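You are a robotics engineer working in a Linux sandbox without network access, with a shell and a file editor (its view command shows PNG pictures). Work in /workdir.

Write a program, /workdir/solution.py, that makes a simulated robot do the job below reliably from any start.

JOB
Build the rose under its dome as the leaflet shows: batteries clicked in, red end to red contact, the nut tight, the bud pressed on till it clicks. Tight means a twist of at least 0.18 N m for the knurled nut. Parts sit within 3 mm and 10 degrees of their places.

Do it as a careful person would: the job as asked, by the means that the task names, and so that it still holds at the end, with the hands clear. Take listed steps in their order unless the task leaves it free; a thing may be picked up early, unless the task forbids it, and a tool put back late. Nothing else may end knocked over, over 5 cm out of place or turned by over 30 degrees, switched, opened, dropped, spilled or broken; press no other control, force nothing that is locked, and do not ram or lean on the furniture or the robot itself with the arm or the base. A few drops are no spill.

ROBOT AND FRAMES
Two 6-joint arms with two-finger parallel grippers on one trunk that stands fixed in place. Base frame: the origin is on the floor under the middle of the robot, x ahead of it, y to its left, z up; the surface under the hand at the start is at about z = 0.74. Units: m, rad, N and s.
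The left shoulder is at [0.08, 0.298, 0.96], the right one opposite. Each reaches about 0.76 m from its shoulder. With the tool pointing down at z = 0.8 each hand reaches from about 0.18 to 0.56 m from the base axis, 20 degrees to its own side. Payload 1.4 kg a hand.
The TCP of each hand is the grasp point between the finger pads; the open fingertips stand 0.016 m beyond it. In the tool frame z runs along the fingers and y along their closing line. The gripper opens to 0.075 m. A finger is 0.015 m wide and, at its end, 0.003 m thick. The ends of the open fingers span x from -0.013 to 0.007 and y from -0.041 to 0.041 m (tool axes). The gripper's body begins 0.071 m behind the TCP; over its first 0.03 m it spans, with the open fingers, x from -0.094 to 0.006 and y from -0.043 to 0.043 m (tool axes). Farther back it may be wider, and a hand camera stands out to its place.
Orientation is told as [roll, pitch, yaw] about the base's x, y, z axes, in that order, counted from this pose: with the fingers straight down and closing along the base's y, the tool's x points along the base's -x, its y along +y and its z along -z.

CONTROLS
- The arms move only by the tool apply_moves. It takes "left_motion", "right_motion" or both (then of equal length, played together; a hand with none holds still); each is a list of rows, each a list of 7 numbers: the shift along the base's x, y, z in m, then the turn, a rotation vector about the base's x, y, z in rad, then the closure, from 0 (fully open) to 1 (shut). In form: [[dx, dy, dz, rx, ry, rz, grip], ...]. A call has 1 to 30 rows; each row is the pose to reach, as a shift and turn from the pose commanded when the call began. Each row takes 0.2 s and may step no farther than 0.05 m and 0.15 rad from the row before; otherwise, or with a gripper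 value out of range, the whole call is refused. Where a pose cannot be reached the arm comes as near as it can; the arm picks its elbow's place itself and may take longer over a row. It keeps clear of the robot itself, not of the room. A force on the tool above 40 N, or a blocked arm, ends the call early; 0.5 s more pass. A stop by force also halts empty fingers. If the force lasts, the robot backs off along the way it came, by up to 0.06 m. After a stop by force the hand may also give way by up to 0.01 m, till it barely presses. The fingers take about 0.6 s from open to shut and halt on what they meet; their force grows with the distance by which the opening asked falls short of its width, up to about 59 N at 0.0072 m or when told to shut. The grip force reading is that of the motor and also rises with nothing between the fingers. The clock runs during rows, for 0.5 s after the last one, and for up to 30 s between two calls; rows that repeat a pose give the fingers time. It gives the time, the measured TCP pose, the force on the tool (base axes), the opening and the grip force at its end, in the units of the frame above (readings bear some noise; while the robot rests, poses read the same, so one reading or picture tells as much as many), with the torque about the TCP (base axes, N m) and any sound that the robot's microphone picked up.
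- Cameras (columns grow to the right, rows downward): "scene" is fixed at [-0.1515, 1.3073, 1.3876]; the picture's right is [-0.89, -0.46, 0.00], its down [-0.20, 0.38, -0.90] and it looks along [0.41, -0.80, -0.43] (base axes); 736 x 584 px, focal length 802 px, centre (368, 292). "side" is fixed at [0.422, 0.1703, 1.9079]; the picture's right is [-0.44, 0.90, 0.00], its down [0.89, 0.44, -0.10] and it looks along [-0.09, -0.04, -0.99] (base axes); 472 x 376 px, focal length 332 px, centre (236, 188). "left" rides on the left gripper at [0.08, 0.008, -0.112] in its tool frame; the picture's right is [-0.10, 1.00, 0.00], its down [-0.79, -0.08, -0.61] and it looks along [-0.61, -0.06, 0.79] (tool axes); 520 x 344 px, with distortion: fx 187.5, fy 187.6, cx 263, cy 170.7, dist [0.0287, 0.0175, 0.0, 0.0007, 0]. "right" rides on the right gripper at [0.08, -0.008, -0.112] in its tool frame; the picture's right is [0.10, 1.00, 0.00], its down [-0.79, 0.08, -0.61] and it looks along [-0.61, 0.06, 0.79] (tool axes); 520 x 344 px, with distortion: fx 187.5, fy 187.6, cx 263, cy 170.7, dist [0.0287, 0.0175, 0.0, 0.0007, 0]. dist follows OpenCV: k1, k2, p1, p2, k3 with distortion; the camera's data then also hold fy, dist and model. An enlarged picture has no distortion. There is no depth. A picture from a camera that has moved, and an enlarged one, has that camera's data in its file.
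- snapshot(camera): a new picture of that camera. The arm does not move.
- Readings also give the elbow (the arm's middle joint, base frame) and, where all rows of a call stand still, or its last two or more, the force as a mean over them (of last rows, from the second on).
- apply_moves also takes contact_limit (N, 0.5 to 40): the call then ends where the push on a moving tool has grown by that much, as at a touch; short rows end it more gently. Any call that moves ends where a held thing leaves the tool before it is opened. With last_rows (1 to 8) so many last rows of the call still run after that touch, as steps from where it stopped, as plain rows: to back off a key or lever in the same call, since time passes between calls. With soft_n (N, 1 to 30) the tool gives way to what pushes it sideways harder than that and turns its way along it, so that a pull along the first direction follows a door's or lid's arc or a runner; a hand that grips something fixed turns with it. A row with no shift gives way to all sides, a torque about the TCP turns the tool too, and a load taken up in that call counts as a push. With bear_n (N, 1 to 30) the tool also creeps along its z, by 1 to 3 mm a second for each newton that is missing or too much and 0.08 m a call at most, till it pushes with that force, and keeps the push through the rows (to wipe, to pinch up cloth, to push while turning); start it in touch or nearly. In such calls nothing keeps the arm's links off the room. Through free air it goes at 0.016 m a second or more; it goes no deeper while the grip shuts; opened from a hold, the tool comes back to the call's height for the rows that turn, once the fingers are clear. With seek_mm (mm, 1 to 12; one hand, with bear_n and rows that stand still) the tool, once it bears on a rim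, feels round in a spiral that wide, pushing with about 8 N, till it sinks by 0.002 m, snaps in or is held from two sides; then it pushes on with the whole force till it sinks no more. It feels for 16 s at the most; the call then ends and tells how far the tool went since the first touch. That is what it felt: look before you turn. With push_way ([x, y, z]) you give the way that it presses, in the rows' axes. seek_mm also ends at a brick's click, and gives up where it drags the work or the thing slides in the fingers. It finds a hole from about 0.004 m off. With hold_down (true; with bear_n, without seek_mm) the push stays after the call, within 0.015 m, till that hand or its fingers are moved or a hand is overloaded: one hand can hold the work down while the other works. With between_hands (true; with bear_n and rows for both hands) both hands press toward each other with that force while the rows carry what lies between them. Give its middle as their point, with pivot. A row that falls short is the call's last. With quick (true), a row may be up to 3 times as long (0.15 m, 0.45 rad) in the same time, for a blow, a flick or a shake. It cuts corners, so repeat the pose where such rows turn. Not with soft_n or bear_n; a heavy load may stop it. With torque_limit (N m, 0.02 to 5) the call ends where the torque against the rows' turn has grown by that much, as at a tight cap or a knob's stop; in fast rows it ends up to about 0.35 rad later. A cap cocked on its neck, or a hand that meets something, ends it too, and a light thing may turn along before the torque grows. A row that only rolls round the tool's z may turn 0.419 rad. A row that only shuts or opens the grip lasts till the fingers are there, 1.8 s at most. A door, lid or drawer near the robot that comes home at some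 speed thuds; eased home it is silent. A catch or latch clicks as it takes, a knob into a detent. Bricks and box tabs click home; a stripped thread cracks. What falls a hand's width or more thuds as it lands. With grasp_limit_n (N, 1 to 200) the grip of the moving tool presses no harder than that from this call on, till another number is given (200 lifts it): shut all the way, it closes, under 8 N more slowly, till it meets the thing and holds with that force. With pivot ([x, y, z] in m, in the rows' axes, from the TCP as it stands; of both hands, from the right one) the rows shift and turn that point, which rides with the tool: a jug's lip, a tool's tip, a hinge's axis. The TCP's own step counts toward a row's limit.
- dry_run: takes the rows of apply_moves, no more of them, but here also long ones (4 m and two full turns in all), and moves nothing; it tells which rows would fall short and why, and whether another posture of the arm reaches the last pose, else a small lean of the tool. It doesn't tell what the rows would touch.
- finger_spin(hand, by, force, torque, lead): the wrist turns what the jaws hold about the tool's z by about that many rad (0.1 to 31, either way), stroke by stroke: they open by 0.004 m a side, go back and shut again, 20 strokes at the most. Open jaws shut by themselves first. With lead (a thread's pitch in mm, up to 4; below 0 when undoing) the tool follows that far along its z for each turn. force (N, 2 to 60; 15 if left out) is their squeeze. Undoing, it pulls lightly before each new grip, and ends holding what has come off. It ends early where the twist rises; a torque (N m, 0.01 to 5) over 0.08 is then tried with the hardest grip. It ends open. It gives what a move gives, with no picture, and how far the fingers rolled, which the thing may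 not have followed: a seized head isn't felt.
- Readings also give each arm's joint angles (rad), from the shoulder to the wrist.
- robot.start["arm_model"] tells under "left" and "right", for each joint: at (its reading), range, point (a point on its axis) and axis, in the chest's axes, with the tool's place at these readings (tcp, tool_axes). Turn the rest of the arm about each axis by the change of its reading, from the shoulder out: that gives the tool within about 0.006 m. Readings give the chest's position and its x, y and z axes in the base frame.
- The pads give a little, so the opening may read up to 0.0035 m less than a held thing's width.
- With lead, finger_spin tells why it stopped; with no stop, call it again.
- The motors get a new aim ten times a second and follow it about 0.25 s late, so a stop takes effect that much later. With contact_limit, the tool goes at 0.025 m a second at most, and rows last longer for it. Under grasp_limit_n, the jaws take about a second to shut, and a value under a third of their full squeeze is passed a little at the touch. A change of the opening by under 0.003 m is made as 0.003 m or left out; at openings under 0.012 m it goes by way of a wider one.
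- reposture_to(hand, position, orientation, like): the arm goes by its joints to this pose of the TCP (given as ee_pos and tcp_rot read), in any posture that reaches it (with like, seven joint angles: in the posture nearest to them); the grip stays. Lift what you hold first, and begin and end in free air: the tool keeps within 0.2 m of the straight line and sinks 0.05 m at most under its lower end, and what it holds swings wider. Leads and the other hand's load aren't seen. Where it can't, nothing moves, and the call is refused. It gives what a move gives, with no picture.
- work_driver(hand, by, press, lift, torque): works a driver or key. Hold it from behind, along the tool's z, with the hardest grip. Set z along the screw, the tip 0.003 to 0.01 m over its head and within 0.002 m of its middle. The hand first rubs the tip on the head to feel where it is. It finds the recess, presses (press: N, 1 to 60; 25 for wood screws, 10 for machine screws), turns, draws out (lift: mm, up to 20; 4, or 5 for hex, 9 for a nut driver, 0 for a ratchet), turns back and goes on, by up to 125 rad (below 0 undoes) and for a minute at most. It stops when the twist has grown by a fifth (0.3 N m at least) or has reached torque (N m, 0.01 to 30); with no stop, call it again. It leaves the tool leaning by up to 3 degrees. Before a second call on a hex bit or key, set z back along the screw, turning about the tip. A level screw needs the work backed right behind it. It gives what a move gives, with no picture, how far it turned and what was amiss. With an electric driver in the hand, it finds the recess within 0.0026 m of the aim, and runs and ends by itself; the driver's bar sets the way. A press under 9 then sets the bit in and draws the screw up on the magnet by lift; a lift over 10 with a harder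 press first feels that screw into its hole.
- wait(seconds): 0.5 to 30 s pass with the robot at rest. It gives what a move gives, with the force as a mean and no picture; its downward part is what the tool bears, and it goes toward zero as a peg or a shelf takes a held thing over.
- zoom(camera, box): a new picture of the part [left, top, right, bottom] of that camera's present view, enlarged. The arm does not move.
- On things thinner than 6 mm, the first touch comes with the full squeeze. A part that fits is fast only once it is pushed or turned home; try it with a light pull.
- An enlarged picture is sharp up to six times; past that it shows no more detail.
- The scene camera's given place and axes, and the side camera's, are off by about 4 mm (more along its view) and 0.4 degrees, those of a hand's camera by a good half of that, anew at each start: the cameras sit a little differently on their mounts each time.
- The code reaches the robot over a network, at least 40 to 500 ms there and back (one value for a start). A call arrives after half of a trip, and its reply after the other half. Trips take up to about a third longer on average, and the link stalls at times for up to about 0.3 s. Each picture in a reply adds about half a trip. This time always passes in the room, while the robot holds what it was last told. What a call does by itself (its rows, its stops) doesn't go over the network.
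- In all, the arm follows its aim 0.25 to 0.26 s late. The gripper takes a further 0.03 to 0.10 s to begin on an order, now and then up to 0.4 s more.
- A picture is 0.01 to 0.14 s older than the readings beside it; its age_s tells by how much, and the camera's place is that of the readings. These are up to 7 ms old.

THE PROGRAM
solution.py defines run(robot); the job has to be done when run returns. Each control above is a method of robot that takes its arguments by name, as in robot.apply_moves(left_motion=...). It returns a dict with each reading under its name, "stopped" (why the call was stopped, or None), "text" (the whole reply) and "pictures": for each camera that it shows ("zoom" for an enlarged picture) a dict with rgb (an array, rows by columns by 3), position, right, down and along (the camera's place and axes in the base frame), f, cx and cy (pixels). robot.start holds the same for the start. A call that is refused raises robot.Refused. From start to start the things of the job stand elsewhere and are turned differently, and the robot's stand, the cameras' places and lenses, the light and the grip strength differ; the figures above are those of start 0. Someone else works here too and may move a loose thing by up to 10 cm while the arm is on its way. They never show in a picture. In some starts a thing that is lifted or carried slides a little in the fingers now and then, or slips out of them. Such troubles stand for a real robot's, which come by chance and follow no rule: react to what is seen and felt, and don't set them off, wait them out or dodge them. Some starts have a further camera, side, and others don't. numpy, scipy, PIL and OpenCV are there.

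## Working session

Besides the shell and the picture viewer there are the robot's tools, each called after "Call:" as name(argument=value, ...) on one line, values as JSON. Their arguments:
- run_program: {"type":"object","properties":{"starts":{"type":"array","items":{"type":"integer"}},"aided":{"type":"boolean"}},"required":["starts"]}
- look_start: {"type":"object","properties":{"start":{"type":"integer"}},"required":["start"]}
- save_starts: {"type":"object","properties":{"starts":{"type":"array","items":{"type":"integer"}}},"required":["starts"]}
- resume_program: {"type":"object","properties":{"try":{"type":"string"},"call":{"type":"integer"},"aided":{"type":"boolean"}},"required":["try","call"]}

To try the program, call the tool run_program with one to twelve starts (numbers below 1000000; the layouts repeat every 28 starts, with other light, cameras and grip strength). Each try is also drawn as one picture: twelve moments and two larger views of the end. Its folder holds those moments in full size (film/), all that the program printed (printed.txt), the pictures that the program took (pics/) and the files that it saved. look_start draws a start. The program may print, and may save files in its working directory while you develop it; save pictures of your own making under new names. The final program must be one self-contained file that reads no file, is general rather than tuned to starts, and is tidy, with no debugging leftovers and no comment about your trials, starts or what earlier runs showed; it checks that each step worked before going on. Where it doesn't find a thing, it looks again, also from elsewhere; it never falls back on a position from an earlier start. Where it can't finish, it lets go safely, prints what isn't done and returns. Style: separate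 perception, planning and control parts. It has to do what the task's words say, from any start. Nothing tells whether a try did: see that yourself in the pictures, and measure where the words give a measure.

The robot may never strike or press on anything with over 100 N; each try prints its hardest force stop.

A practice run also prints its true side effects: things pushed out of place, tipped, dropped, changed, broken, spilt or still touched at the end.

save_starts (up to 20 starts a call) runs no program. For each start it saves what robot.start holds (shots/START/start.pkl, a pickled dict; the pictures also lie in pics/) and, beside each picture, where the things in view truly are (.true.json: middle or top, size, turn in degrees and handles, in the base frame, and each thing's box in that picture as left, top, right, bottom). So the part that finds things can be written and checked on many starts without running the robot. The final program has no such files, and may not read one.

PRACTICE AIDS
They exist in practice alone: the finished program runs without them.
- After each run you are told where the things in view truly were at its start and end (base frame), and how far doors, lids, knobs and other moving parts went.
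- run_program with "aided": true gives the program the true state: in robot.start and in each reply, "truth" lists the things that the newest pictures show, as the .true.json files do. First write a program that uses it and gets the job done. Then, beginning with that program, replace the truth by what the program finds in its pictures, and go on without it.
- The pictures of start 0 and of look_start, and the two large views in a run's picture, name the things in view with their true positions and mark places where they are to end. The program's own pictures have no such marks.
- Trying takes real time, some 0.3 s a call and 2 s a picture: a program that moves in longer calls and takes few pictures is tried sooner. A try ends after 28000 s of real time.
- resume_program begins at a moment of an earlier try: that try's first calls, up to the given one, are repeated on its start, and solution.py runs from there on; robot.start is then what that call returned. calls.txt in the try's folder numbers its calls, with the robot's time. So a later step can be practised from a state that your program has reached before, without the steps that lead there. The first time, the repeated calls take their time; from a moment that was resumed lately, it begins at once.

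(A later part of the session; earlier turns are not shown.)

Call:
run_program(starts=[119,70,71,72,298,300,301,302])

```text
start 119: the program ran to its end; ended at 1013 s after 757 calls; force stops 0; side effects: none; picture: runs/043_start119/film.png
truly, at the start (base frame, m): dome base middle [0.526, 0.089, 0.767], turned 67.0 degrees; battery cover middle [0.387, -0.226, 0.747], turned 40.0 degrees; rose stem middle [0.488, 0.235, 0.799], turned -90.0 degrees; rose leaf middle [0.379, 0.537, 0.745], turned -156.0 degrees; rose leaf middle [0.295, 0.033, 0.745], turned -65.0 degrees; rose leaf middle [0.424, 0.284, 0.75], turned 110.0 degrees; rose calyx middle [0.314, 0.534, 0.75], turned 82.0 degrees; outer petal middle [0.753, 0.432, 0.744], turned 118.0 degrees; outer petal middle [0.57, 0.38, 0.77], turned 0.0 degrees; outer petal middle [0.668, 0.333, 0.744], turned 153.0 degrees; outer petal middle [0.625, 0.301, 0.744], turned -102.0 degrees; large petal ring middle [0.442, 0.445, 0.76], turned 18.0 degrees; small petal ring middle [0.376, 0.166, 0.757], turned 146.0 degrees; clear dome middle [0.629, -0.239, 0.831], turned -10.0 degrees; battery middle [0.384, 0.078, 0.747], turned 64.0 degrees; battery middle [0.556, -0.121, 0.747], turned -89.0 degrees
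truly, at the end (base frame, m): dome base middle [0.479, 0.021, 0.767], turned 67.0 degrees; battery cover middle [0.479, 0.021, 0.777], turned 61.0 degrees; rose leaf middle [0.471, 0.001, 0.819], turned -113.0 degrees; rose leaf middle [0.499, 0.012, 0.805], turned -24.0 degrees; rose leaf middle [0.488, 0.041, 0.833], turned 67.0 degrees; rose calyx middle [0.48, 0.021, 0.845], turned -25.0 degrees; outer petal middle [0.468, -0.004, 0.869], turned -115.0 degrees; outer petal middle [0.491, 0.047, 0.869], turned 65.0 degrees; outer petal middle [0.454, 0.032, 0.869], turned 155.0 degrees; outer petal middle [0.506, 0.01, 0.869], turned -25.0 degrees; large petal ring middle [0.48, 0.021, 0.875], turned 46.0 degrees; small petal ring middle [0.481, 0.021, 0.882], turned 156.0 degrees; clear dome middle [0.479, 0.021, 0.861], turned -8.0 degrees; battery middle [0.506, 0.009, 0.761], turned 68.0 degrees; battery middle [0.452, 0.032, 0.761], turned 67.0 degrees; knurled nut middle [0.479, 0.021, 0.789], turned -139.0 degrees
front battery: the base is not where it was
right petal: the petal is not where it was
The rose stands under its dome.

start 70: the program ran to its end; ended at 1081 s after 777 calls; force stops 0; side effects: none; picture: runs/043_start70/film.png
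truly, at the start (base frame, m): dome base middle [0.465, -0.181, 0.767], turned -79.0 degrees; battery cover middle [0.304, -0.483, 0.747], turned -31.0 degrees; rose stem middle [0.486, -0.042, 0.799], turned -91.0 degrees; rose leaf middle [0.352, 0.182, 0.757], turned 158.0 degrees; rose leaf middle [0.314, 0.284, 0.745], turned -100.0 degrees; rose leaf middle [0.296, 0.009, 0.752], turned 96.0 degrees; rose calyx middle [0.292, -0.074, 0.752], turned -64.0 degrees; outer petal middle [0.529, 0.276, 0.744], turned 24.0 degrees; outer petal middle [0.444, 0.114, 0.751], turned 0.0 degrees; outer petal middle [0.586, -0.176, 0.744], turned -39.0 degrees; outer petal middle [0.738, 0.278, 0.744], turned -145.0 degrees; large petal ring middle [0.627, 0.126, 0.76], turned -1.0 degrees; small petal ring middle [0.474, 0.247, 0.754], turned 31.0 degrees; clear dome middle [0.497, -0.411, 0.831], turned 7.0 degrees; battery middle [0.605, -0.299, 0.747], turned 165.0 degrees; battery middle [0.325, -0.233, 0.747], turned -42.0 degrees
truly, at the end (base frame, m): dome base middle [0.466, -0.182, 0.767], turned -80.0 degrees; battery cover middle [0.465, -0.182, 0.777], turned -111.0 degrees; rose stem middle [0.466, -0.181, 0.826], turned -80.0 degrees; rose leaf middle [0.462, -0.16, 0.819], turned 100.0 degrees; rose leaf middle [0.444, -0.185, 0.805], turned -170.0 degrees; rose leaf middle [0.469, -0.202, 0.833], turned -80.0 degrees; rose calyx middle [0.465, -0.181, 0.845], turned 101.0 degrees; outer petal middle [0.493, -0.175, 0.869], turned 11.0 degrees; outer petal middle [0.459, -0.153, 0.869], turned 101.0 degrees; outer petal middle [0.471, -0.208, 0.869], turned -79.0 degrees; outer petal middle [0.438, -0.186, 0.869], turned -169.0 degrees; large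 petal ring middle [0.465, -0.181, 0.875], turned -35.0 degrees; small petal ring middle [0.465, -0.18, 0.882], turned -154.0 degrees; clear dome middle [0.464, -0.182, 0.861], turned 10.0 degrees; battery middle [0.437, -0.187, 0.761], turned -80.0 degrees; battery middle [0.494, -0.177, 0.761], turned -79.0 degrees
left leaf: the fingers missed the leaf
The rose stands under its dome.

start 71: the program ran to its end; ended at 968 s after 678 calls; force stops 0; side effects: none; picture: runs/043_start71/film.png
truly, at the start (base frame, m): dome base middle [0.463, -0.162, 0.767], turned -91.0 degrees; battery cover middle [0.321, -0.466, 0.747], turned 54.0 degrees; rose stem middle [0.48, -0.022, 0.799], turned -104.0 degrees; rose leaf middle [0.403, 0.127, 0.757], turned -109.0 degrees; rose leaf middle [0.273, -0.015, 0.745], turned 101.0 degrees; rose leaf middle [0.405, 0.049, 0.757], turned 98.0 degrees; rose calyx middle [0.281, 0.059, 0.75], turned 3.0 degrees; outer petal middle [0.643, 0.194, 0.744], turned -47.0 degrees; outer petal middle [0.438, 0.298, 0.744], turned 157.0 degrees; outer petal middle [0.379, -0.221, 0.744], turned 161.0 degrees; outer petal middle [0.575, -0.136, 0.744], turned -7.0 degrees; large petal ring middle [0.525, 0.276, 0.76], turned 135.0 degrees; small petal ring middle [0.614, -0.214, 0.757], turned 34.0 degrees; clear dome middle [0.504, -0.423, 0.831], turned 93.0 degrees; battery middle [0.292, -0.134, 0.747], turned 112.0 degrees; battery middle [0.395, -0.27, 0.755], turned 163.0 degrees
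truly, at the end (base frame, m): dome base middle [0.463, -0.163, 0.767], turned -92.0 degrees; battery cover middle [0.463, -0.162, 0.777], turned 169.0 degrees; rose stem middle [0.464, -0.162, 0.826], turned -92.0 degrees; rose leaf middle [0.442, -0.162, 0.805], turned 178.0 degrees; rose leaf middle [0.464, -0.141, 0.819], turned 88.0 degrees; rose leaf middle [0.463, -0.184, 0.833], turned -92.0 degrees; rose calyx middle [0.464, -0.162, 0.845], turned 178.0 degrees; outer petal middle [0.465, -0.134, 0.869], turned 88.0 degrees; outer petal middle [0.492, -0.162, 0.869], turned -2.0 degrees; outer petal middle [0.462, -0.19, 0.869], turned -92.0 degrees; outer petal middle [0.436, -0.161, 0.869], turned 178.0 degrees; large petal ring middle [0.464, -0.162, 0.875], turned 98.0 degrees; small petal ring middle [0.465, -0.162, 0.882], turned 12.0 degrees; clear dome middle [0.462, -0.162, 0.861], turned 132.0 degrees; battery middle [0.434, -0.162, 0.761], turned -92.0 degrees; battery middle [0.492, -0.164, 0.761], turned -92.0 degrees
The rose stands under its dome.

start 72: the program ran to its end; ended at 1172 s after 794 calls; force stops 0; side effects: none; picture: runs/043_start72/film.png
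truly, at the start (base frame, m): dome base middle [0.495, -0.214, 0.767], turned -93.0 degrees; battery cover middle [0.44, -0.57, 0.747], turned -16.0 degrees; rose stem middle [0.488, -0.065, 0.799], turned -90.0 degrees; rose leaf middle [0.293, 0.212, 0.745], turned 102.0 degrees; rose leaf middle [0.418, 0.224, 0.745], turned 125.0 degrees; rose leaf middle [0.285, 0.034, 0.75], turned 25.0 degrees; rose calyx middle [0.649, 0.135, 0.75], turned -178.0 degrees; outer petal middle [0.595, 0.009, 0.744], turned 74.0 degrees; outer petal middle [0.59, 0.229, 0.744], turned -5.0 degrees; outer petal middle [0.589, -0.142, 0.744], turned 56.0 degrees; outer petal middle [0.391, -0.25, 0.744], turned 124.0 degrees; large petal ring middle [0.51, 0.09, 0.776], turned 109.0 degrees; small petal ring middle [0.518, 0.229, 0.757], turned -165.0 degrees; clear dome middle [0.666, -0.524, 0.831], turned 173.0 degrees; battery middle [0.495, -0.426, 0.747], turned 106.0 degrees; battery middle [0.274, -0.157, 0.747], turned 94.0 degrees
truly, at the end (base frame, m): dome base middle [0.495, -0.214, 0.767], turned -93.0 degrees; battery cover middle [0.495, -0.214, 0.777], turned -113.0 degrees; rose stem middle [0.495, -0.214, 0.826], turned -93.0 degrees; rose leaf middle [0.495, -0.235, 0.833], turned -92.0 degrees; rose leaf middle [0.474, -0.213, 0.805], turned 177.0 degrees; rose leaf middle [0.496, -0.192, 0.819], turned 88.0 degrees; rose calyx middle [0.496, -0.213, 0.845], turned 177.0 degrees; outer petal middle [0.468, -0.212, 0.869], turned 177.0 degrees; outer petal middle [0.524, -0.214, 0.869], turned -3.0 degrees; outer petal middle [0.494, -0.241, 0.869], turned -93.0 degrees; outer petal middle [0.497, -0.185, 0.869], turned 87.0 degrees; large petal ring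 middle [0.496, -0.214, 0.875], turned 52.0 degrees; small petal ring middle [0.496, -0.213, 0.882], turned 174.0 degrees; clear dome middle [0.493, -0.215, 0.861], turned 155.0 degrees; battery middle [0.524, -0.215, 0.761], turned -93.0 degrees; battery middle [0.466, -0.212, 0.761], turned -94.0 degrees
cover: stopped in row 5 (right hand): the held thing left the tool; the commanded pose is now the measured one
cover: the cover is not where it was
The rose stands under its dome.

start 298: the program ran to its end; ended at 1200 s after 828 calls; force stops 0; side effects: none; picture: runs/043_start298/film.png
truly, at the start (base frame, m): dome base middle [0.481, -0.203, 0.767], turned -168.0 degrees; battery cover middle [0.372, -0.523, 0.747], turned -168.0 degrees; rose stem middle [0.488, -0.065, 0.799], turned -90.0 degrees; rose leaf middle [0.362, -0.027, 0.757], turned -161.0 degrees; rose leaf middle [0.275, -0.065, 0.745], turned -32.0 degrees; rose leaf middle [0.393, 0.212, 0.745], turned -177.0 degrees; rose calyx middle [0.316, -0.246, 0.75], turned 90.0 degrees; outer petal middle [0.606, 0.043, 0.744], turned -150.0 degrees; outer petal middle [0.639, 0.167, 0.744], turned 97.0 degrees; outer petal middle [0.67, -0.153, 0.744], turned 170.0 degrees; outer petal middle [0.44, -0.01, 0.744], turned -69.0 degrees; large petal ring middle [0.666, 0.151, 0.76], turned -2.0 degrees; small petal ring middle [0.662, 0.04, 0.757], turned 116.0 degrees; clear dome middle [0.542, -0.492, 0.831], turned -179.0 degrees; battery middle [0.566, -0.32, 0.747], turned -173.0 degrees; battery middle [0.482, -0.399, 0.747], turned -163.0 degrees
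truly, at the end (base frame, m): dome base middle [0.481, -0.203, 0.767], turned -168.0 degrees; battery cover middle [0.48, -0.203, 0.777], turned -65.0 degrees; rose stem middle [0.481, -0.204, 0.826], turned -78.0 degrees; rose leaf middle [0.476, -0.182, 0.805], turned 102.0 degrees; rose leaf middle [0.502, -0.199, 0.819], turned 12.0 degrees; rose leaf middle [0.46, -0.209, 0.833], turned -168.0 degrees; rose calyx middle [0.481, -0.204, 0.845], turned 102.0 degrees; outer petal middle [0.454, -0.208, 0.869], turned -168.0 degrees; outer petal middle [0.488, -0.231, 0.869], turned -78.0 degrees; outer petal middle [0.475, -0.176, 0.869], turned 102.0 degrees; outer petal middle [0.508, -0.197, 0.869], turned 12.0 degrees; large petal ring middle [0.481, -0.203, 0.875], turned -82.0 degrees; small petal ring middle [0.481, -0.204, 0.882], turned 85.0 degrees; clear dome middle [0.48, -0.204, 0.861], turned -172.0 degrees; battery middle [0.475, -0.175, 0.761], turned -168.0 degrees; battery middle [0.487, -0.232, 0.761], turned -167.0 degrees
back battery: the battery is not where it was
large ring: the left arm cannot reach there
tipped the bud
bud: it does not click
The rose stands under its dome.

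start 300: the program ran to its end; ended at 1206 s after 807 calls; force stops 0; side effects: none; picture: runs/043_start300/film.png
truly, at the start (base frame, m): dome base middle [0.476, 0.084, 0.767], turned -95.0 degrees; battery cover middle [0.428, -0.226, 0.747], turned 98.0 degrees; rose stem middle [0.497, 0.256, 0.799], turned -96.0 degrees; rose leaf middle [0.573, 0.545, 0.745], turned 12.0 degrees; rose leaf middle [0.391, 0.552, 0.745], turned 91.0 degrees; rose leaf middle [0.423, 0.301, 0.757], turned -68.0 degrees; rose calyx middle [0.27, 0.303, 0.75], turned 16.0 degrees; outer petal middle [0.277, 0.523, 0.744], turned -69.0 degrees; outer petal middle [0.646, 0.468, 0.744], turned -70.0 degrees; outer petal middle [0.539, 0.193, 0.744], turned 21.0 degrees; outer petal middle [0.32, 0.069, 0.744], turned 64.0 degrees; large petal ring middle [0.55, 0.431, 0.776], turned 2.0 degrees; small petal ring middle [0.626, 0.161, 0.757], turned -35.0 degrees; clear dome middle [0.612, -0.199, 0.831], turned 82.0 degrees; battery middle [0.291, 0.204, 0.747], turned -102.0 degrees; battery middle [0.513, -0.054, 0.747], turned -13.0 degrees
truly, at the end (base frame, m): dome base middle [0.476, 0.084, 0.767], turned -95.0 degrees; battery cover middle [0.475, 0.084, 0.777], turned 108.0 degrees; rose stem middle [0.476, 0.084, 0.826], turned -95.0 degrees; rose leaf middle [0.475, 0.063, 0.833], turned -95.0 degrees; rose leaf middle [0.478, 0.106, 0.819], turned 85.0 degrees; rose leaf middle [0.454, 0.086, 0.805], turned 175.0 degrees; rose calyx middle [0.477, 0.084, 0.845], turned -5.0 degrees; outer petal middle [0.479, 0.112, 0.869], turned 85.0 degrees; outer petal middle [0.449, 0.087, 0.869], turned 175.0 degrees; outer petal middle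 [0.475, 0.056, 0.869], turned -95.0 degrees; outer petal middle [0.505, 0.081, 0.869], turned -5.0 degrees; large petal ring middle [0.477, 0.085, 0.875], turned -43.0 degrees; small petal ring middle [0.477, 0.084, 0.882], turned -17.0 degrees; clear dome middle [0.476, 0.083, 0.861], turned 88.0 degrees; battery middle [0.447, 0.087, 0.761], turned -95.0 degrees; battery middle [0.505, 0.081, 0.761], turned -95.0 degrees
tipped the bud
bud: it does not click
dome: something is in the way of the right hand
The rose stands under its dome.

start 301: the program ran to its end; ended at 995 s after 773 calls; force stops 0; side effects: none; picture: runs/043_start301/film.png
truly, at the start (base frame, m): dome base middle [0.369, -0.202, 0.767], turned 108.0 degrees; battery cover middle [0.321, -0.499, 0.747], turned -93.0 degrees; rose stem middle [0.488, -0.065, 0.799], turned -90.0 degrees; rose leaf middle [0.294, 0.039, 0.75], turned -15.0 degrees; rose leaf middle [0.418, 0.095, 0.75], turned 128.0 degrees; rose leaf middle [0.386, -0.004, 0.757], turned -172.0 degrees; rose calyx middle [0.671, 0.125, 0.75], turned -47.0 degrees; outer petal middle [0.496, 0.199, 0.744], turned 142.0 degrees; outer petal middle [0.608, 0.002, 0.744], turned 46.0 degrees; outer petal middle [0.583, -0.242, 0.744], turned 17.0 degrees; outer petal middle [0.525, -0.256, 0.744], turned 41.0 degrees; large petal ring middle [0.357, 0.245, 0.76], turned 44.0 degrees; small petal ring middle [0.595, -0.132, 0.757], turned -7.0 degrees; clear dome middle [0.574, -0.499, 0.831], turned 25.0 degrees; battery middle [0.502, -0.198, 0.747], turned -104.0 degrees; battery middle [0.431, -0.526, 0.747], turned -171.0 degrees
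truly, at the end (base frame, m): dome base middle [0.368, -0.202, 0.767], turned 108.0 degrees; battery cover middle [0.368, -0.203, 0.777], turned -163.0 degrees; rose stem middle [0.368, -0.203, 0.826], turned -73.0 degrees; rose leaf middle [0.389, -0.196, 0.805], turned 17.0 degrees; rose leaf middle [0.362, -0.182, 0.833], turned 108.0 degrees; rose leaf middle [0.375, -0.223, 0.819], turned -72.0 degrees; rose calyx middle [0.369, -0.203, 0.845], turned -161.0 degrees; outer petal middle [0.379, -0.229, 0.869], turned -71.0 degrees; outer petal middle [0.342, -0.211, 0.869], turned -161.0 degrees; outer petal middle [0.359, -0.177, 0.869], turned 109.0 degrees; outer petal middle [0.395, -0.195, 0.869], turned 19.0 degrees; large petal ring middle [0.369, -0.203, 0.875], turned 41.0 degrees; small petal ring middle [0.368, -0.203, 0.882], turned 60.0 degrees; clear dome middle [0.369, -0.203, 0.861], turned 52.0 degrees; battery middle [0.341, -0.211, 0.761], turned 108.0 degrees; battery middle [0.396, -0.194, 0.761], turned 107.0 degrees
left petal: the fingers missed the petal
tipped the bud
bud: it does not click
The rose stands under its dome.

start 302: the program ran to its end; ended at 1047 s after 802 calls; force stops 0; side effects: none; picture: runs/043_start302/film.png
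truly, at the start (base frame, m): dome base middle [0.418, -0.209, 0.767], turned -93.0 degrees; battery cover middle [0.32, -0.529, 0.747], turned -27.0 degrees; rose stem middle [0.488, -0.065, 0.799], turned -90.0 degrees; rose leaf middle [0.296, 0.099, 0.75], turned 58.0 degrees; rose leaf middle [0.641, 0.09, 0.745], turned 96.0 degrees; rose leaf middle [0.283, -0.037, 0.745], turned -103.0 degrees; rose calyx middle [0.354, 0.218, 0.75], turned -127.0 degrees; outer petal middle [0.446, 0.261, 0.744], turned -75.0 degrees; outer petal middle [0.469, 0.225, 0.744], turned 18.0 degrees; outer petal middle [0.573, -0.087, 0.76], turned 86.0 degrees; outer petal middle [0.52, -0.167, 0.744], turned 13.0 degrees; large petal ring middle [0.662, 0.171, 0.76], turned 170.0 degrees; small petal ring middle [0.284, -0.199, 0.757], turned -20.0 degrees; clear dome middle [0.496, -0.464, 0.831], turned 9.0 degrees; battery middle [0.474, -0.351, 0.747], turned -160.0 degrees; battery middle [0.61, -0.286, 0.747], turned -39.0 degrees
truly, at the end (base frame, m): dome base middle [0.417, -0.208, 0.767], turned -93.0 degrees; battery cover middle [0.417, -0.209, 0.777], turned -105.0 degrees; rose stem middle [0.417, -0.209, 0.826], turned -4.0 degrees; rose leaf middle [0.418, -0.187, 0.819], turned 87.0 degrees; rose leaf middle [0.416, -0.23, 0.833], turned -93.0 degrees; rose leaf middle [0.396, -0.208, 0.805], turned 177.0 degrees; rose calyx middle [0.417, -0.209, 0.845], turned -94.0 degrees; outer petal middle [0.415, -0.237, 0.869], turned -94.0 degrees; outer petal middle [0.419, -0.181, 0.869], turned 86.0 degrees; outer petal middle [0.445, -0.212, 0.869], turned -4.0 degrees; outer petal middle [0.389, -0.206, 0.869], turned 176.0 degrees; large petal ring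 middle [0.417, -0.209, 0.875], turned 146.0 degrees; small petal ring middle [0.417, -0.21, 0.882], turned -90.0 degrees; clear dome middle [0.418, -0.209, 0.861], turned 0.0 degrees; battery middle [0.446, -0.21, 0.761], turned -93.0 degrees; battery middle [0.388, -0.207, 0.761], turned -94.0 degrees
left petal: something is in the way of the left hand
bud: something is in the way of the left hand
bud: something is in the way of the left hand
tipped the bud
bud: it does not click
The rose stands under its dome.
```

```bash
cd /workdir; ls; cat solution.py | head -40; ls runs | tail -20; wc -l src/*.py
```

```text
__pycache__
dev
mont.py
pics
runs
shots
solution.py
src
start0
tmp
import sys; sys.path.insert(0,'/workdir/dev')
from devjob import *
def run(robot):
    J=begin(robot)
    if 280<=start_number()<560: tip_bud(J,start_number())
    J.run()
041_start60
041_start62
041_start65
041_start91
041_start92
041_start95
042_start119
042_start120
042_start66
042_start68
042_start69
042_start85
043_start119
043_start298
043_start300
043_start301
043_start302
043_start70
043_start71
043_start72
    91 src/armmodel.py
   249 src/bench.py
   223 src/calibration.py
    74 src/cameras.py
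   152 src/collision.py
    55 src/colours.py
   251 src/control.py
   230 src/fitter.py
   181 src/fitting.py
   106 src/geometry.py
   211 src/grasps.py
   289 src/job.py
   106 src/kinematics.py
    56 src/leaflet.py
   104 src/meshes.py
   457 src/planner.py
    51 src/robotshape.py
   135 src/scout.py
   148 src/screwing.py
   165 src/shapes.py
   188 src/sight.py
   252 src/skills.py
   268 src/spotting.py
    69 src/survey.py
   126 src/views.py
  4237 total
```

```bash
cd /workdir; cat src/job.py; cat dev/build.py
```

```text
import collections
import numpy as np
from geometry import *
from kinematics import *
from shapes import *
from calibration import *
from control import *
from cameras import *
from leaflet import *
from planner import *
from survey import *
from sight import *
from skills import *
from fitter import *
from screwing import *
from scout import *

# ----------------------------------------------------------------------------
# The leaflet's steps in turn, each checked and tried again if need be.
# ----------------------------------------------------------------------------
TRIES, MOST_SECONDS = 10, 3600


class Job:
    def __init__(self, robot):
        calibration = Calibration()
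        self.rig, self.models = Rig(robot, calibration.arms), calibration.arms
        cameras = Cameras(self.rig, calibration)
        self.bench = first_look(self.rig, cameras)
        self.sight = Sight(self.rig, cameras, self.bench)
        self.hands = Hands(self.rig, self.sight, self.bench)
        self.scout = Scout(self.hands)
        self.fitted, self.done, self.strays = {}, set(), []

    def planner(self, thing, step):
        return Planner(self.models, self.bench, thing, step)

    def on_base(self, thing):
        return np.linalg.norm((thing.middle - self.bench.of(BASE)[0].middle)[:2]) < 0.07

    def fell_home(self, step, thing):
        """Whether a part that was lost over the base is seen in or just off its seat; it is then booked as it lies."""
        if thing.kind is not step.kind or step.name in self.fitted or not self.bench.of(BASE) or not self.on_base(thing):
            return False
        base, lost = self.bench.of(BASE)[0], thing.pose
        seats, views = step.seat @ thing.kind.turns, self.scout.views_of_base()
        thing.place = seats[turn_angles(base.pose @ seats, lost).argmin()]
        thing.put_on(self.bench.of(step.target)[0], base.pose @ thing.place)
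        self.fitted[step.name] = thing
        look, seated = self.inspect(step, views)
        seen = look.agreement(thing) > LIKELY
        if not seated:
            self.unfit(step.name, thing.holder.pose @ look.links[thing].pose if seen else lost)
        self.bench.things += [thing] * seen
        return seen

    def take_stock(self, step):
        """Finds again whatever has been moved or lost, and what is needed for a step."""
        self.strays += [thing for thing in self.scout.moved_things() if thing not in self.strays]
        while self.strays:
            thing = self.strays.pop()
            if thing in self.bench.things and thing.holder is None:
                self.scout.search(thing.kind, thing, lambda: self.fell_home(step, thing))
        for needed in (BASE, step.kind):
            if self.bench.lacks(needed) and not self.scout.search(needed):
                raise Trouble(f"the {needed.name} is not to be found")

    def hems_in(self, other, thing, step):
        """Whether a part could be picked up if another one beside it were gone."""
        return (other is not thing and np.linalg.norm(other.middle - thing.middle) < other.kind.mesh.radius + 0.1
                and Planner(self.models, self.bench.without(other), thing, step).pick(thing.pose))

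    def plan_pick(self, step):
        """The planner of the handiest part for a step, and its move. One that lies amiss on the base comes first.

        Proper grasps go before makeshift ones and those before dragging, until they have failed twice.
        If there is no way, a part that hems one in is taken instead.
        """
        things = self.bench.loose(step.kind)
        planners = [self.planner(thing, step) for thing in list(filter(self.on_base, things)) or things]
        ways = [Planner.pick, Planner.snatch, Planner.drag]
        for rank in range(len(ways)):
            plans = [(planner, move) for planner in planners
                     if (move := ways[(rank + len(planner.thing.failures) // 2) % len(ways)](planner, planner.thing.pose))]
            if plans:
                return min(plans, key=lambda plan: plan[1].cost + len(plan[0].thing.failures))
        for later in self.steps_left():
            for other in self.bench.loose(later.kind):
                if any(self.hems_in(other, thing, step) for thing in things):
                    planner = self.planner(other, later)
                    if move := planner.pick(other.pose):
                        return planner, move
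        raise Missing(things[0], "cannot be picked up")

    def pick_up(self, step):
        for _ in range(6):
            planner, move = self.plan_pick(step)
            thing, spin = planner.thing, inverse(planner.thing.pose) @ move.part
            note("PLAN", step.name, move.hand, "%.1f" % move.cost, lean_of(move.tool) / DEG + 1, "w", move.grasp.width, "makeshift" * (move.grasp not in planner.grasps), move.shift)  # dev
            thing.failures += (move.tool,)
            look = self.hands.approach(thing, move)
            confirmed = planner.confirm(move, thing.pose @ spin)
            if confirmed and move.shift is None:
                return self.hands.pick(thing, confirmed, look, max(LIFT, step.entry * self.on_base(thing)))
            if confirmed:
                self.hands.drag(thing, confirmed, look, move.shift)
        raise Trouble(f"there is no room for the fingers at the {step.kind.name}")

    def fetch(self, step):
        """Gets a part into a hand that can seat it; gives the part and that hand's move."""
        for _ in range(7):
            if not any(map(self.hands.load, HANDS)):
                self.pick_up(step)
            thing = next(filter(None, map(self.hands.load, HANDS)))
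            planner, hand, held = self.planner(thing, step), thing.holder.hand, self.hands.held(thing)
            firm = thing.kind in (PETAL, LEAF) or self.hands.grasp in planner.grasps
            if thing.kind is not step.kind:
                self.put_away(step)
            elif (move := planner.seat(hand, held)) and not planner.outdone(move):
                note("seat", "%.1f" % move.cost, np.arccos(-move.tool[2, 2]) / DEG + 1, move.release)  # dev
                return thing, move
            elif firm and (move := planner.handover(hand, held)):
                self.hands.hand_over(thing, move)
            elif move := planner.stage(hand, held):
                note("stage", move.part[:3, 3])  # dev
                self.hands.set_down(thing, move)
            elif move := planner.turn_over(hand, held):
                note("turn over")  # dev
                self.hands.hand_over(thing, move)
            else:
                self.put_away(step)
        raise Trouble(f"no hand can seat the {step.name}")

    def inspect(self, step, views):
        """Looks for a part in and above its seat; gives the look, and whether it has the part in the seat."""
        thing = self.fitted[step.name]
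        seat = inverse(thing.holder.place) @ thing.place
        higher = [shifted(seat, height * UP) for height in np.arange(6 * MM, step.mouth + 6 * MM, 6 * MM)]
        doubts = {**neighbour_doubts(self.bench, thing.holder, thing.middle), thing: loose(thing.kind, 2.5 * MM, 4 * DEG)}
        look = self.sight.locate(views, thing, doubts, higher)
        found = look.links[thing].pose
        miss = apply(found, thing.kind.mesh.middle) - apply(seat, thing.kind.mesh.middle)
        note("raw", miss)  # dev
        miss[2] -= np.clip(miss[2], 0, 0 if thing.clicked else step.leeway)
        near = np.linalg.norm(miss[:2]) < step.tolerance and abs(miss[2]) < 3.5 * MM
        lean = turn_angles(found, seat) if thing.kind.symmetry in (1, 4) else np.arccos(min(1, found[:3, 2] @ seat[:3, 2]))
        note("CHECK", look, thing, thing.holder, miss, "%.0f" % (lean / DEG))  # dev
        return look, look.agreement(thing) > LIKELY and near and lean < 10 * DEG

    def unfit(self, name, transform):
        """Counts a part as loose again."""
        thing = self.fitted.pop(name)
        thing.put_on(None, transform)
        thing.clicked = False
        self.done.discard(name)
        return thing

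    def audit(self, views):
        """Strikes off the parts that these views show to be gone from their seats."""
        for name, thing in reversed(list(self.fitted.items())):
            look = self.sight.examine(views, built_doubts(thing))
            share, count = look.fit.agreement(look.links[thing])
            note("audit", name, "%.2f" % share, count)  # dev
            if share < 0.25 and count > 150 and not any(other.holder is thing for other in self.fitted.values()):
                self.strays.append(self.unfit(name, thing.pose))

    def check(self, step, hand):
        """Makes sure that a part that was let go is in its seat; one that is seen nowhere else is taken to be."""
        thing = self.fitted[step.name]
        marks, points = marks_on(thing), box(thing.middle, thing.kind.mesh.radius + 0.01)
        look, seated = self.inspect(step, self.sight.pictures(hand, marks, points, 2))
        if not seated:
            views = self.scout.views_round(marks, box(thing.middle, thing.kind.mesh.radius + 0.03), 2)
            look, seated = self.inspect(step, views)
        if seated:
            look.adopt()
        elif look.misplaced(thing):
            raise Missing(self.bench.of(BASE)[0])
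        elif look.agreement(thing) > LIKELY:
            self.unfit(step.name, thing.holder.pose @ look.links[thing].pose)
        else:
            self.audit(views)
            if step.name in self.fitted and self.scout.lies_elsewhere(thing):
                self.bench.things.remove(self.unfit(step.name, thing.pose))
        if step.name not in self.fitted:
            raise Trouble("it is not in its seat")

    def recover(self, step):
        """Gets the hands clear after trouble, and finds out whether they still hold anything."""
        for hand in HANDS:
            thing, arm = self.hands.load(hand), self.rig.arms[hand]
            gripping = arm.closure == 1 and arm.width > EMPTY
            if gripping and not thing:
                self.rig.open_to(hand, arm.width + 12 * MM)
            if gripping or thing:
                self.hands.rise(hand, 0.04)
            self.rig.regain(hand)
            if thing and not self.hands.check_hold(thing):
                self.put_away(step)
                raise Missing(thing)

    def put_away(self, step):
        for thing in filter(None, map(self.hands.load, HANDS)):
            move = self.planner(thing, step).put_away(thing.holder.hand, self.hands.held(thing), thing.pose)
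            if move:
                self.hands.set_down(thing, move)

    def click_in(self, step):
        thing = self.fitted[step.name]
        move = self.planner(thing, step).press()
        if not move:
            raise Trouble("no hand can press it home")
        note("poke", move.hand, "%.1f" % move.cost, np.arccos(-move.tool[2, 2]) / DEG + 1)  # dev
        press_home(self.hands, thing, move)
        self.check(step, move.hand)
        if not thing.clicked:
            raise Trouble("it does not click")

    def carry_out(self, step):
        hand = HANDS[0]
        if step.name not in self.fitted:
            thing, move = self.fetch(step)
            hand = move.hand
            (Covering if step.kind is DOME else Insertion)(self.hands, thing, step, self.bench.of(step.target)[0], move).run()
            self.fitted[step.name] = thing
        self.check(step, hand)
        if step.kind is NUT and not Screwing(self.hands, self.fitted[step.name], self.bench.of(BASE)[0]).run():
            self.unfit(step.name, self.fitted[step.name].pose @ pose(2 * NUT.mesh.middle) @ at(pitch=180))
            raise Trouble("it finds no thread, so it is taken to lie upside down")
        if step.clicks and not self.fitted[step.name].clicked:
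            self.click_in(step)
        self.done.add(step.name)
        self.rig.clicked = False

    def steps_left(self):
        return [step for step in STEPS if step.name not in self.done]

    def next_step(self):
        steps = self.steps_left()
        alike = [step for step in steps if step.kind is steps[0].kind]
        begun = [step for step in alike if step.name in self.fitted]
        if begun:
            return begun[0]
        if steps[0].kind in IN_ANY_ORDER and self.bench.of(BASE):
            return hardest_first(self.models, self.bench, alike)[0]
        return steps[0]

    def stand_down(self, step):
        """Sets down what is held and takes the hands clear."""
        for action in (lambda: self.put_away(step), *[lambda hand=hand: self.hands.park(hand) for hand in HANDS]):
            try:
                action()
            except Exception as trouble:
                print(trouble)

    def run(self):
        failures, step, troubled = collections.Counter(), None, False
        while self.steps_left() and max(failures.values(), default=0) < TRIES and self.rig.time < MOST_SECONDS:
            try:
                if troubled:
                    self.recover(step)
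                step = self.next_step()
                self.take_stock(step)
                self.carry_out(step)
                troubled = False
                checkpoint(self, step)  # dev
            except Exception as trouble:
                print(f"{step.name}: {trouble}")
                isinstance(trouble, Trouble) or print(__import__("traceback").format_exc())  # dev
                note("TROUBLE", str(trouble))  # dev
                self.strays += [trouble.thing] if isinstance(trouble, Missing) else []
                failures[step.name] += 1
                troubled = True
        self.stand_down(step)
        left = [step.name for step in self.steps_left()]
        print("Not done: " + ", ".join(left) if left else "The rose stands under its dome.")


def checkpoint(job, step):  # dev
    pass  # dev


def run(robot):
    try:
        job = Job(robot)
    except Exception as trouble:
        print(f"Nothing is done, as the bench could not be surveyed: {trouble}")
    else:
        job.run()
"""concatenates src into the final solution (argument: output path)"""
import re,ast,sys,collections
PARTS=[("MODELS: geometry, the robot, the kit and the leaflet","geometry kinematics armmodel meshes shapes robotshape leaflet"),
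       ("PERCEPTION","colours views fitting calibration spotting bench cameras sight"),
       ("PLANNING","collision grasps planner"),
       ("CONTROL","control survey skills fitter screwing scout"),
       ("THE JOB","job")]
HEAD='''"""Builds the rose under its dome as the leaflet shows.

The hand cameras first survey the bench, which calibrates the arms and finds every part. Each part is then picked up,
looked at in the fingers and over its seat, put in, and checked in new pictures; a step that fails is tried again.
"""
import collections
import copy
import itertools
import re
from contextlib import suppress
from functools import cached_property, lru_cache

import cv2
import numpy as np
from scipy.linalg import block_diag
from scipy.spatial import cKDTree
from scipy.spatial.distance import cdist
from scipy.spatial.transform import Rotation
from scipy.special import expit
'''
out=HEAD; seen=collections.defaultdict(list)
for title,mods in PARTS:
    out+='\n\n# '+'='*76+f'\n# {title}\n# '+'='*76+'\n'
    for k,m in enumerate(mods.split()):
        L=[l for l in open(f'/workdir/src/{m}.py').read().split('\n') if not re.match(r'(from \S+ )?import ',l) and not l.rstrip().endswith('# dev')]
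        s=re.sub(r'\n{4,}','\n\n\n','\n'.join(L)).strip('\n')
        for n in ast.parse(s).body:
            for name in [n.name] if isinstance(n,(ast.FunctionDef,ast.ClassDef)) else [x.id for t in getattr(n,'targets',[]) for x in ast.walk(t) if isinstance(x,ast.Name) and isinstance(x.ctx,ast.Store)]: seen[name].append(m)
        out+=('\n\n' if k else '\n')+s+'\n'
print('twice:',{k:v for k,v in seen.items() if len(v)>1})
tree=ast.parse(out); used=collections.Counter([n.id for n in ast.walk(tree) if isinstance(n,ast.Name) and isinstance(n.ctx,ast.Load)]+[n.attr for n in ast.walk(tree) if isinstance(n,ast.Attribute) and isinstance(n.ctx,ast.Load)])
defs=[n.name for n in ast.walk(tree) if isinstance(n,(ast.FunctionDef,ast.ClassDef))]+list(seen)+[a.name for n in tree.body if isinstance(n,(ast.Import,ast.ImportFrom)) for a in n.names if not a.asname]
print('unused:',sorted({d for d in defs if not used[d] and not d.startswith('__') and d!='run'}))
ns={}; exec(compile(out,'solution','exec'),ns); import builtins
stored={n.id for n in ast.walk(tree) if isinstance(n,ast.Name) and isinstance(n.ctx,ast.Store)}|{a.arg for a in ast.walk(tree) if isinstance(a,ast.arg)}|set(defs)|{h.name for h in ast.walk(tree) if isinstance(h,ast.ExceptHandler)}
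print('undefined:',{n.id for n in ast.walk(tree) if isinstance(n,ast.Name) and n.id not in ns and n.id not in stored and not hasattr(builtins,n.id)})
print('lines',out.count('\n'),'longest',max(map(len,out.split('\n'))))
open(sys.argv[1] if len(sys.argv)>1 else '/workdir/solution.py','w').write(out)
```

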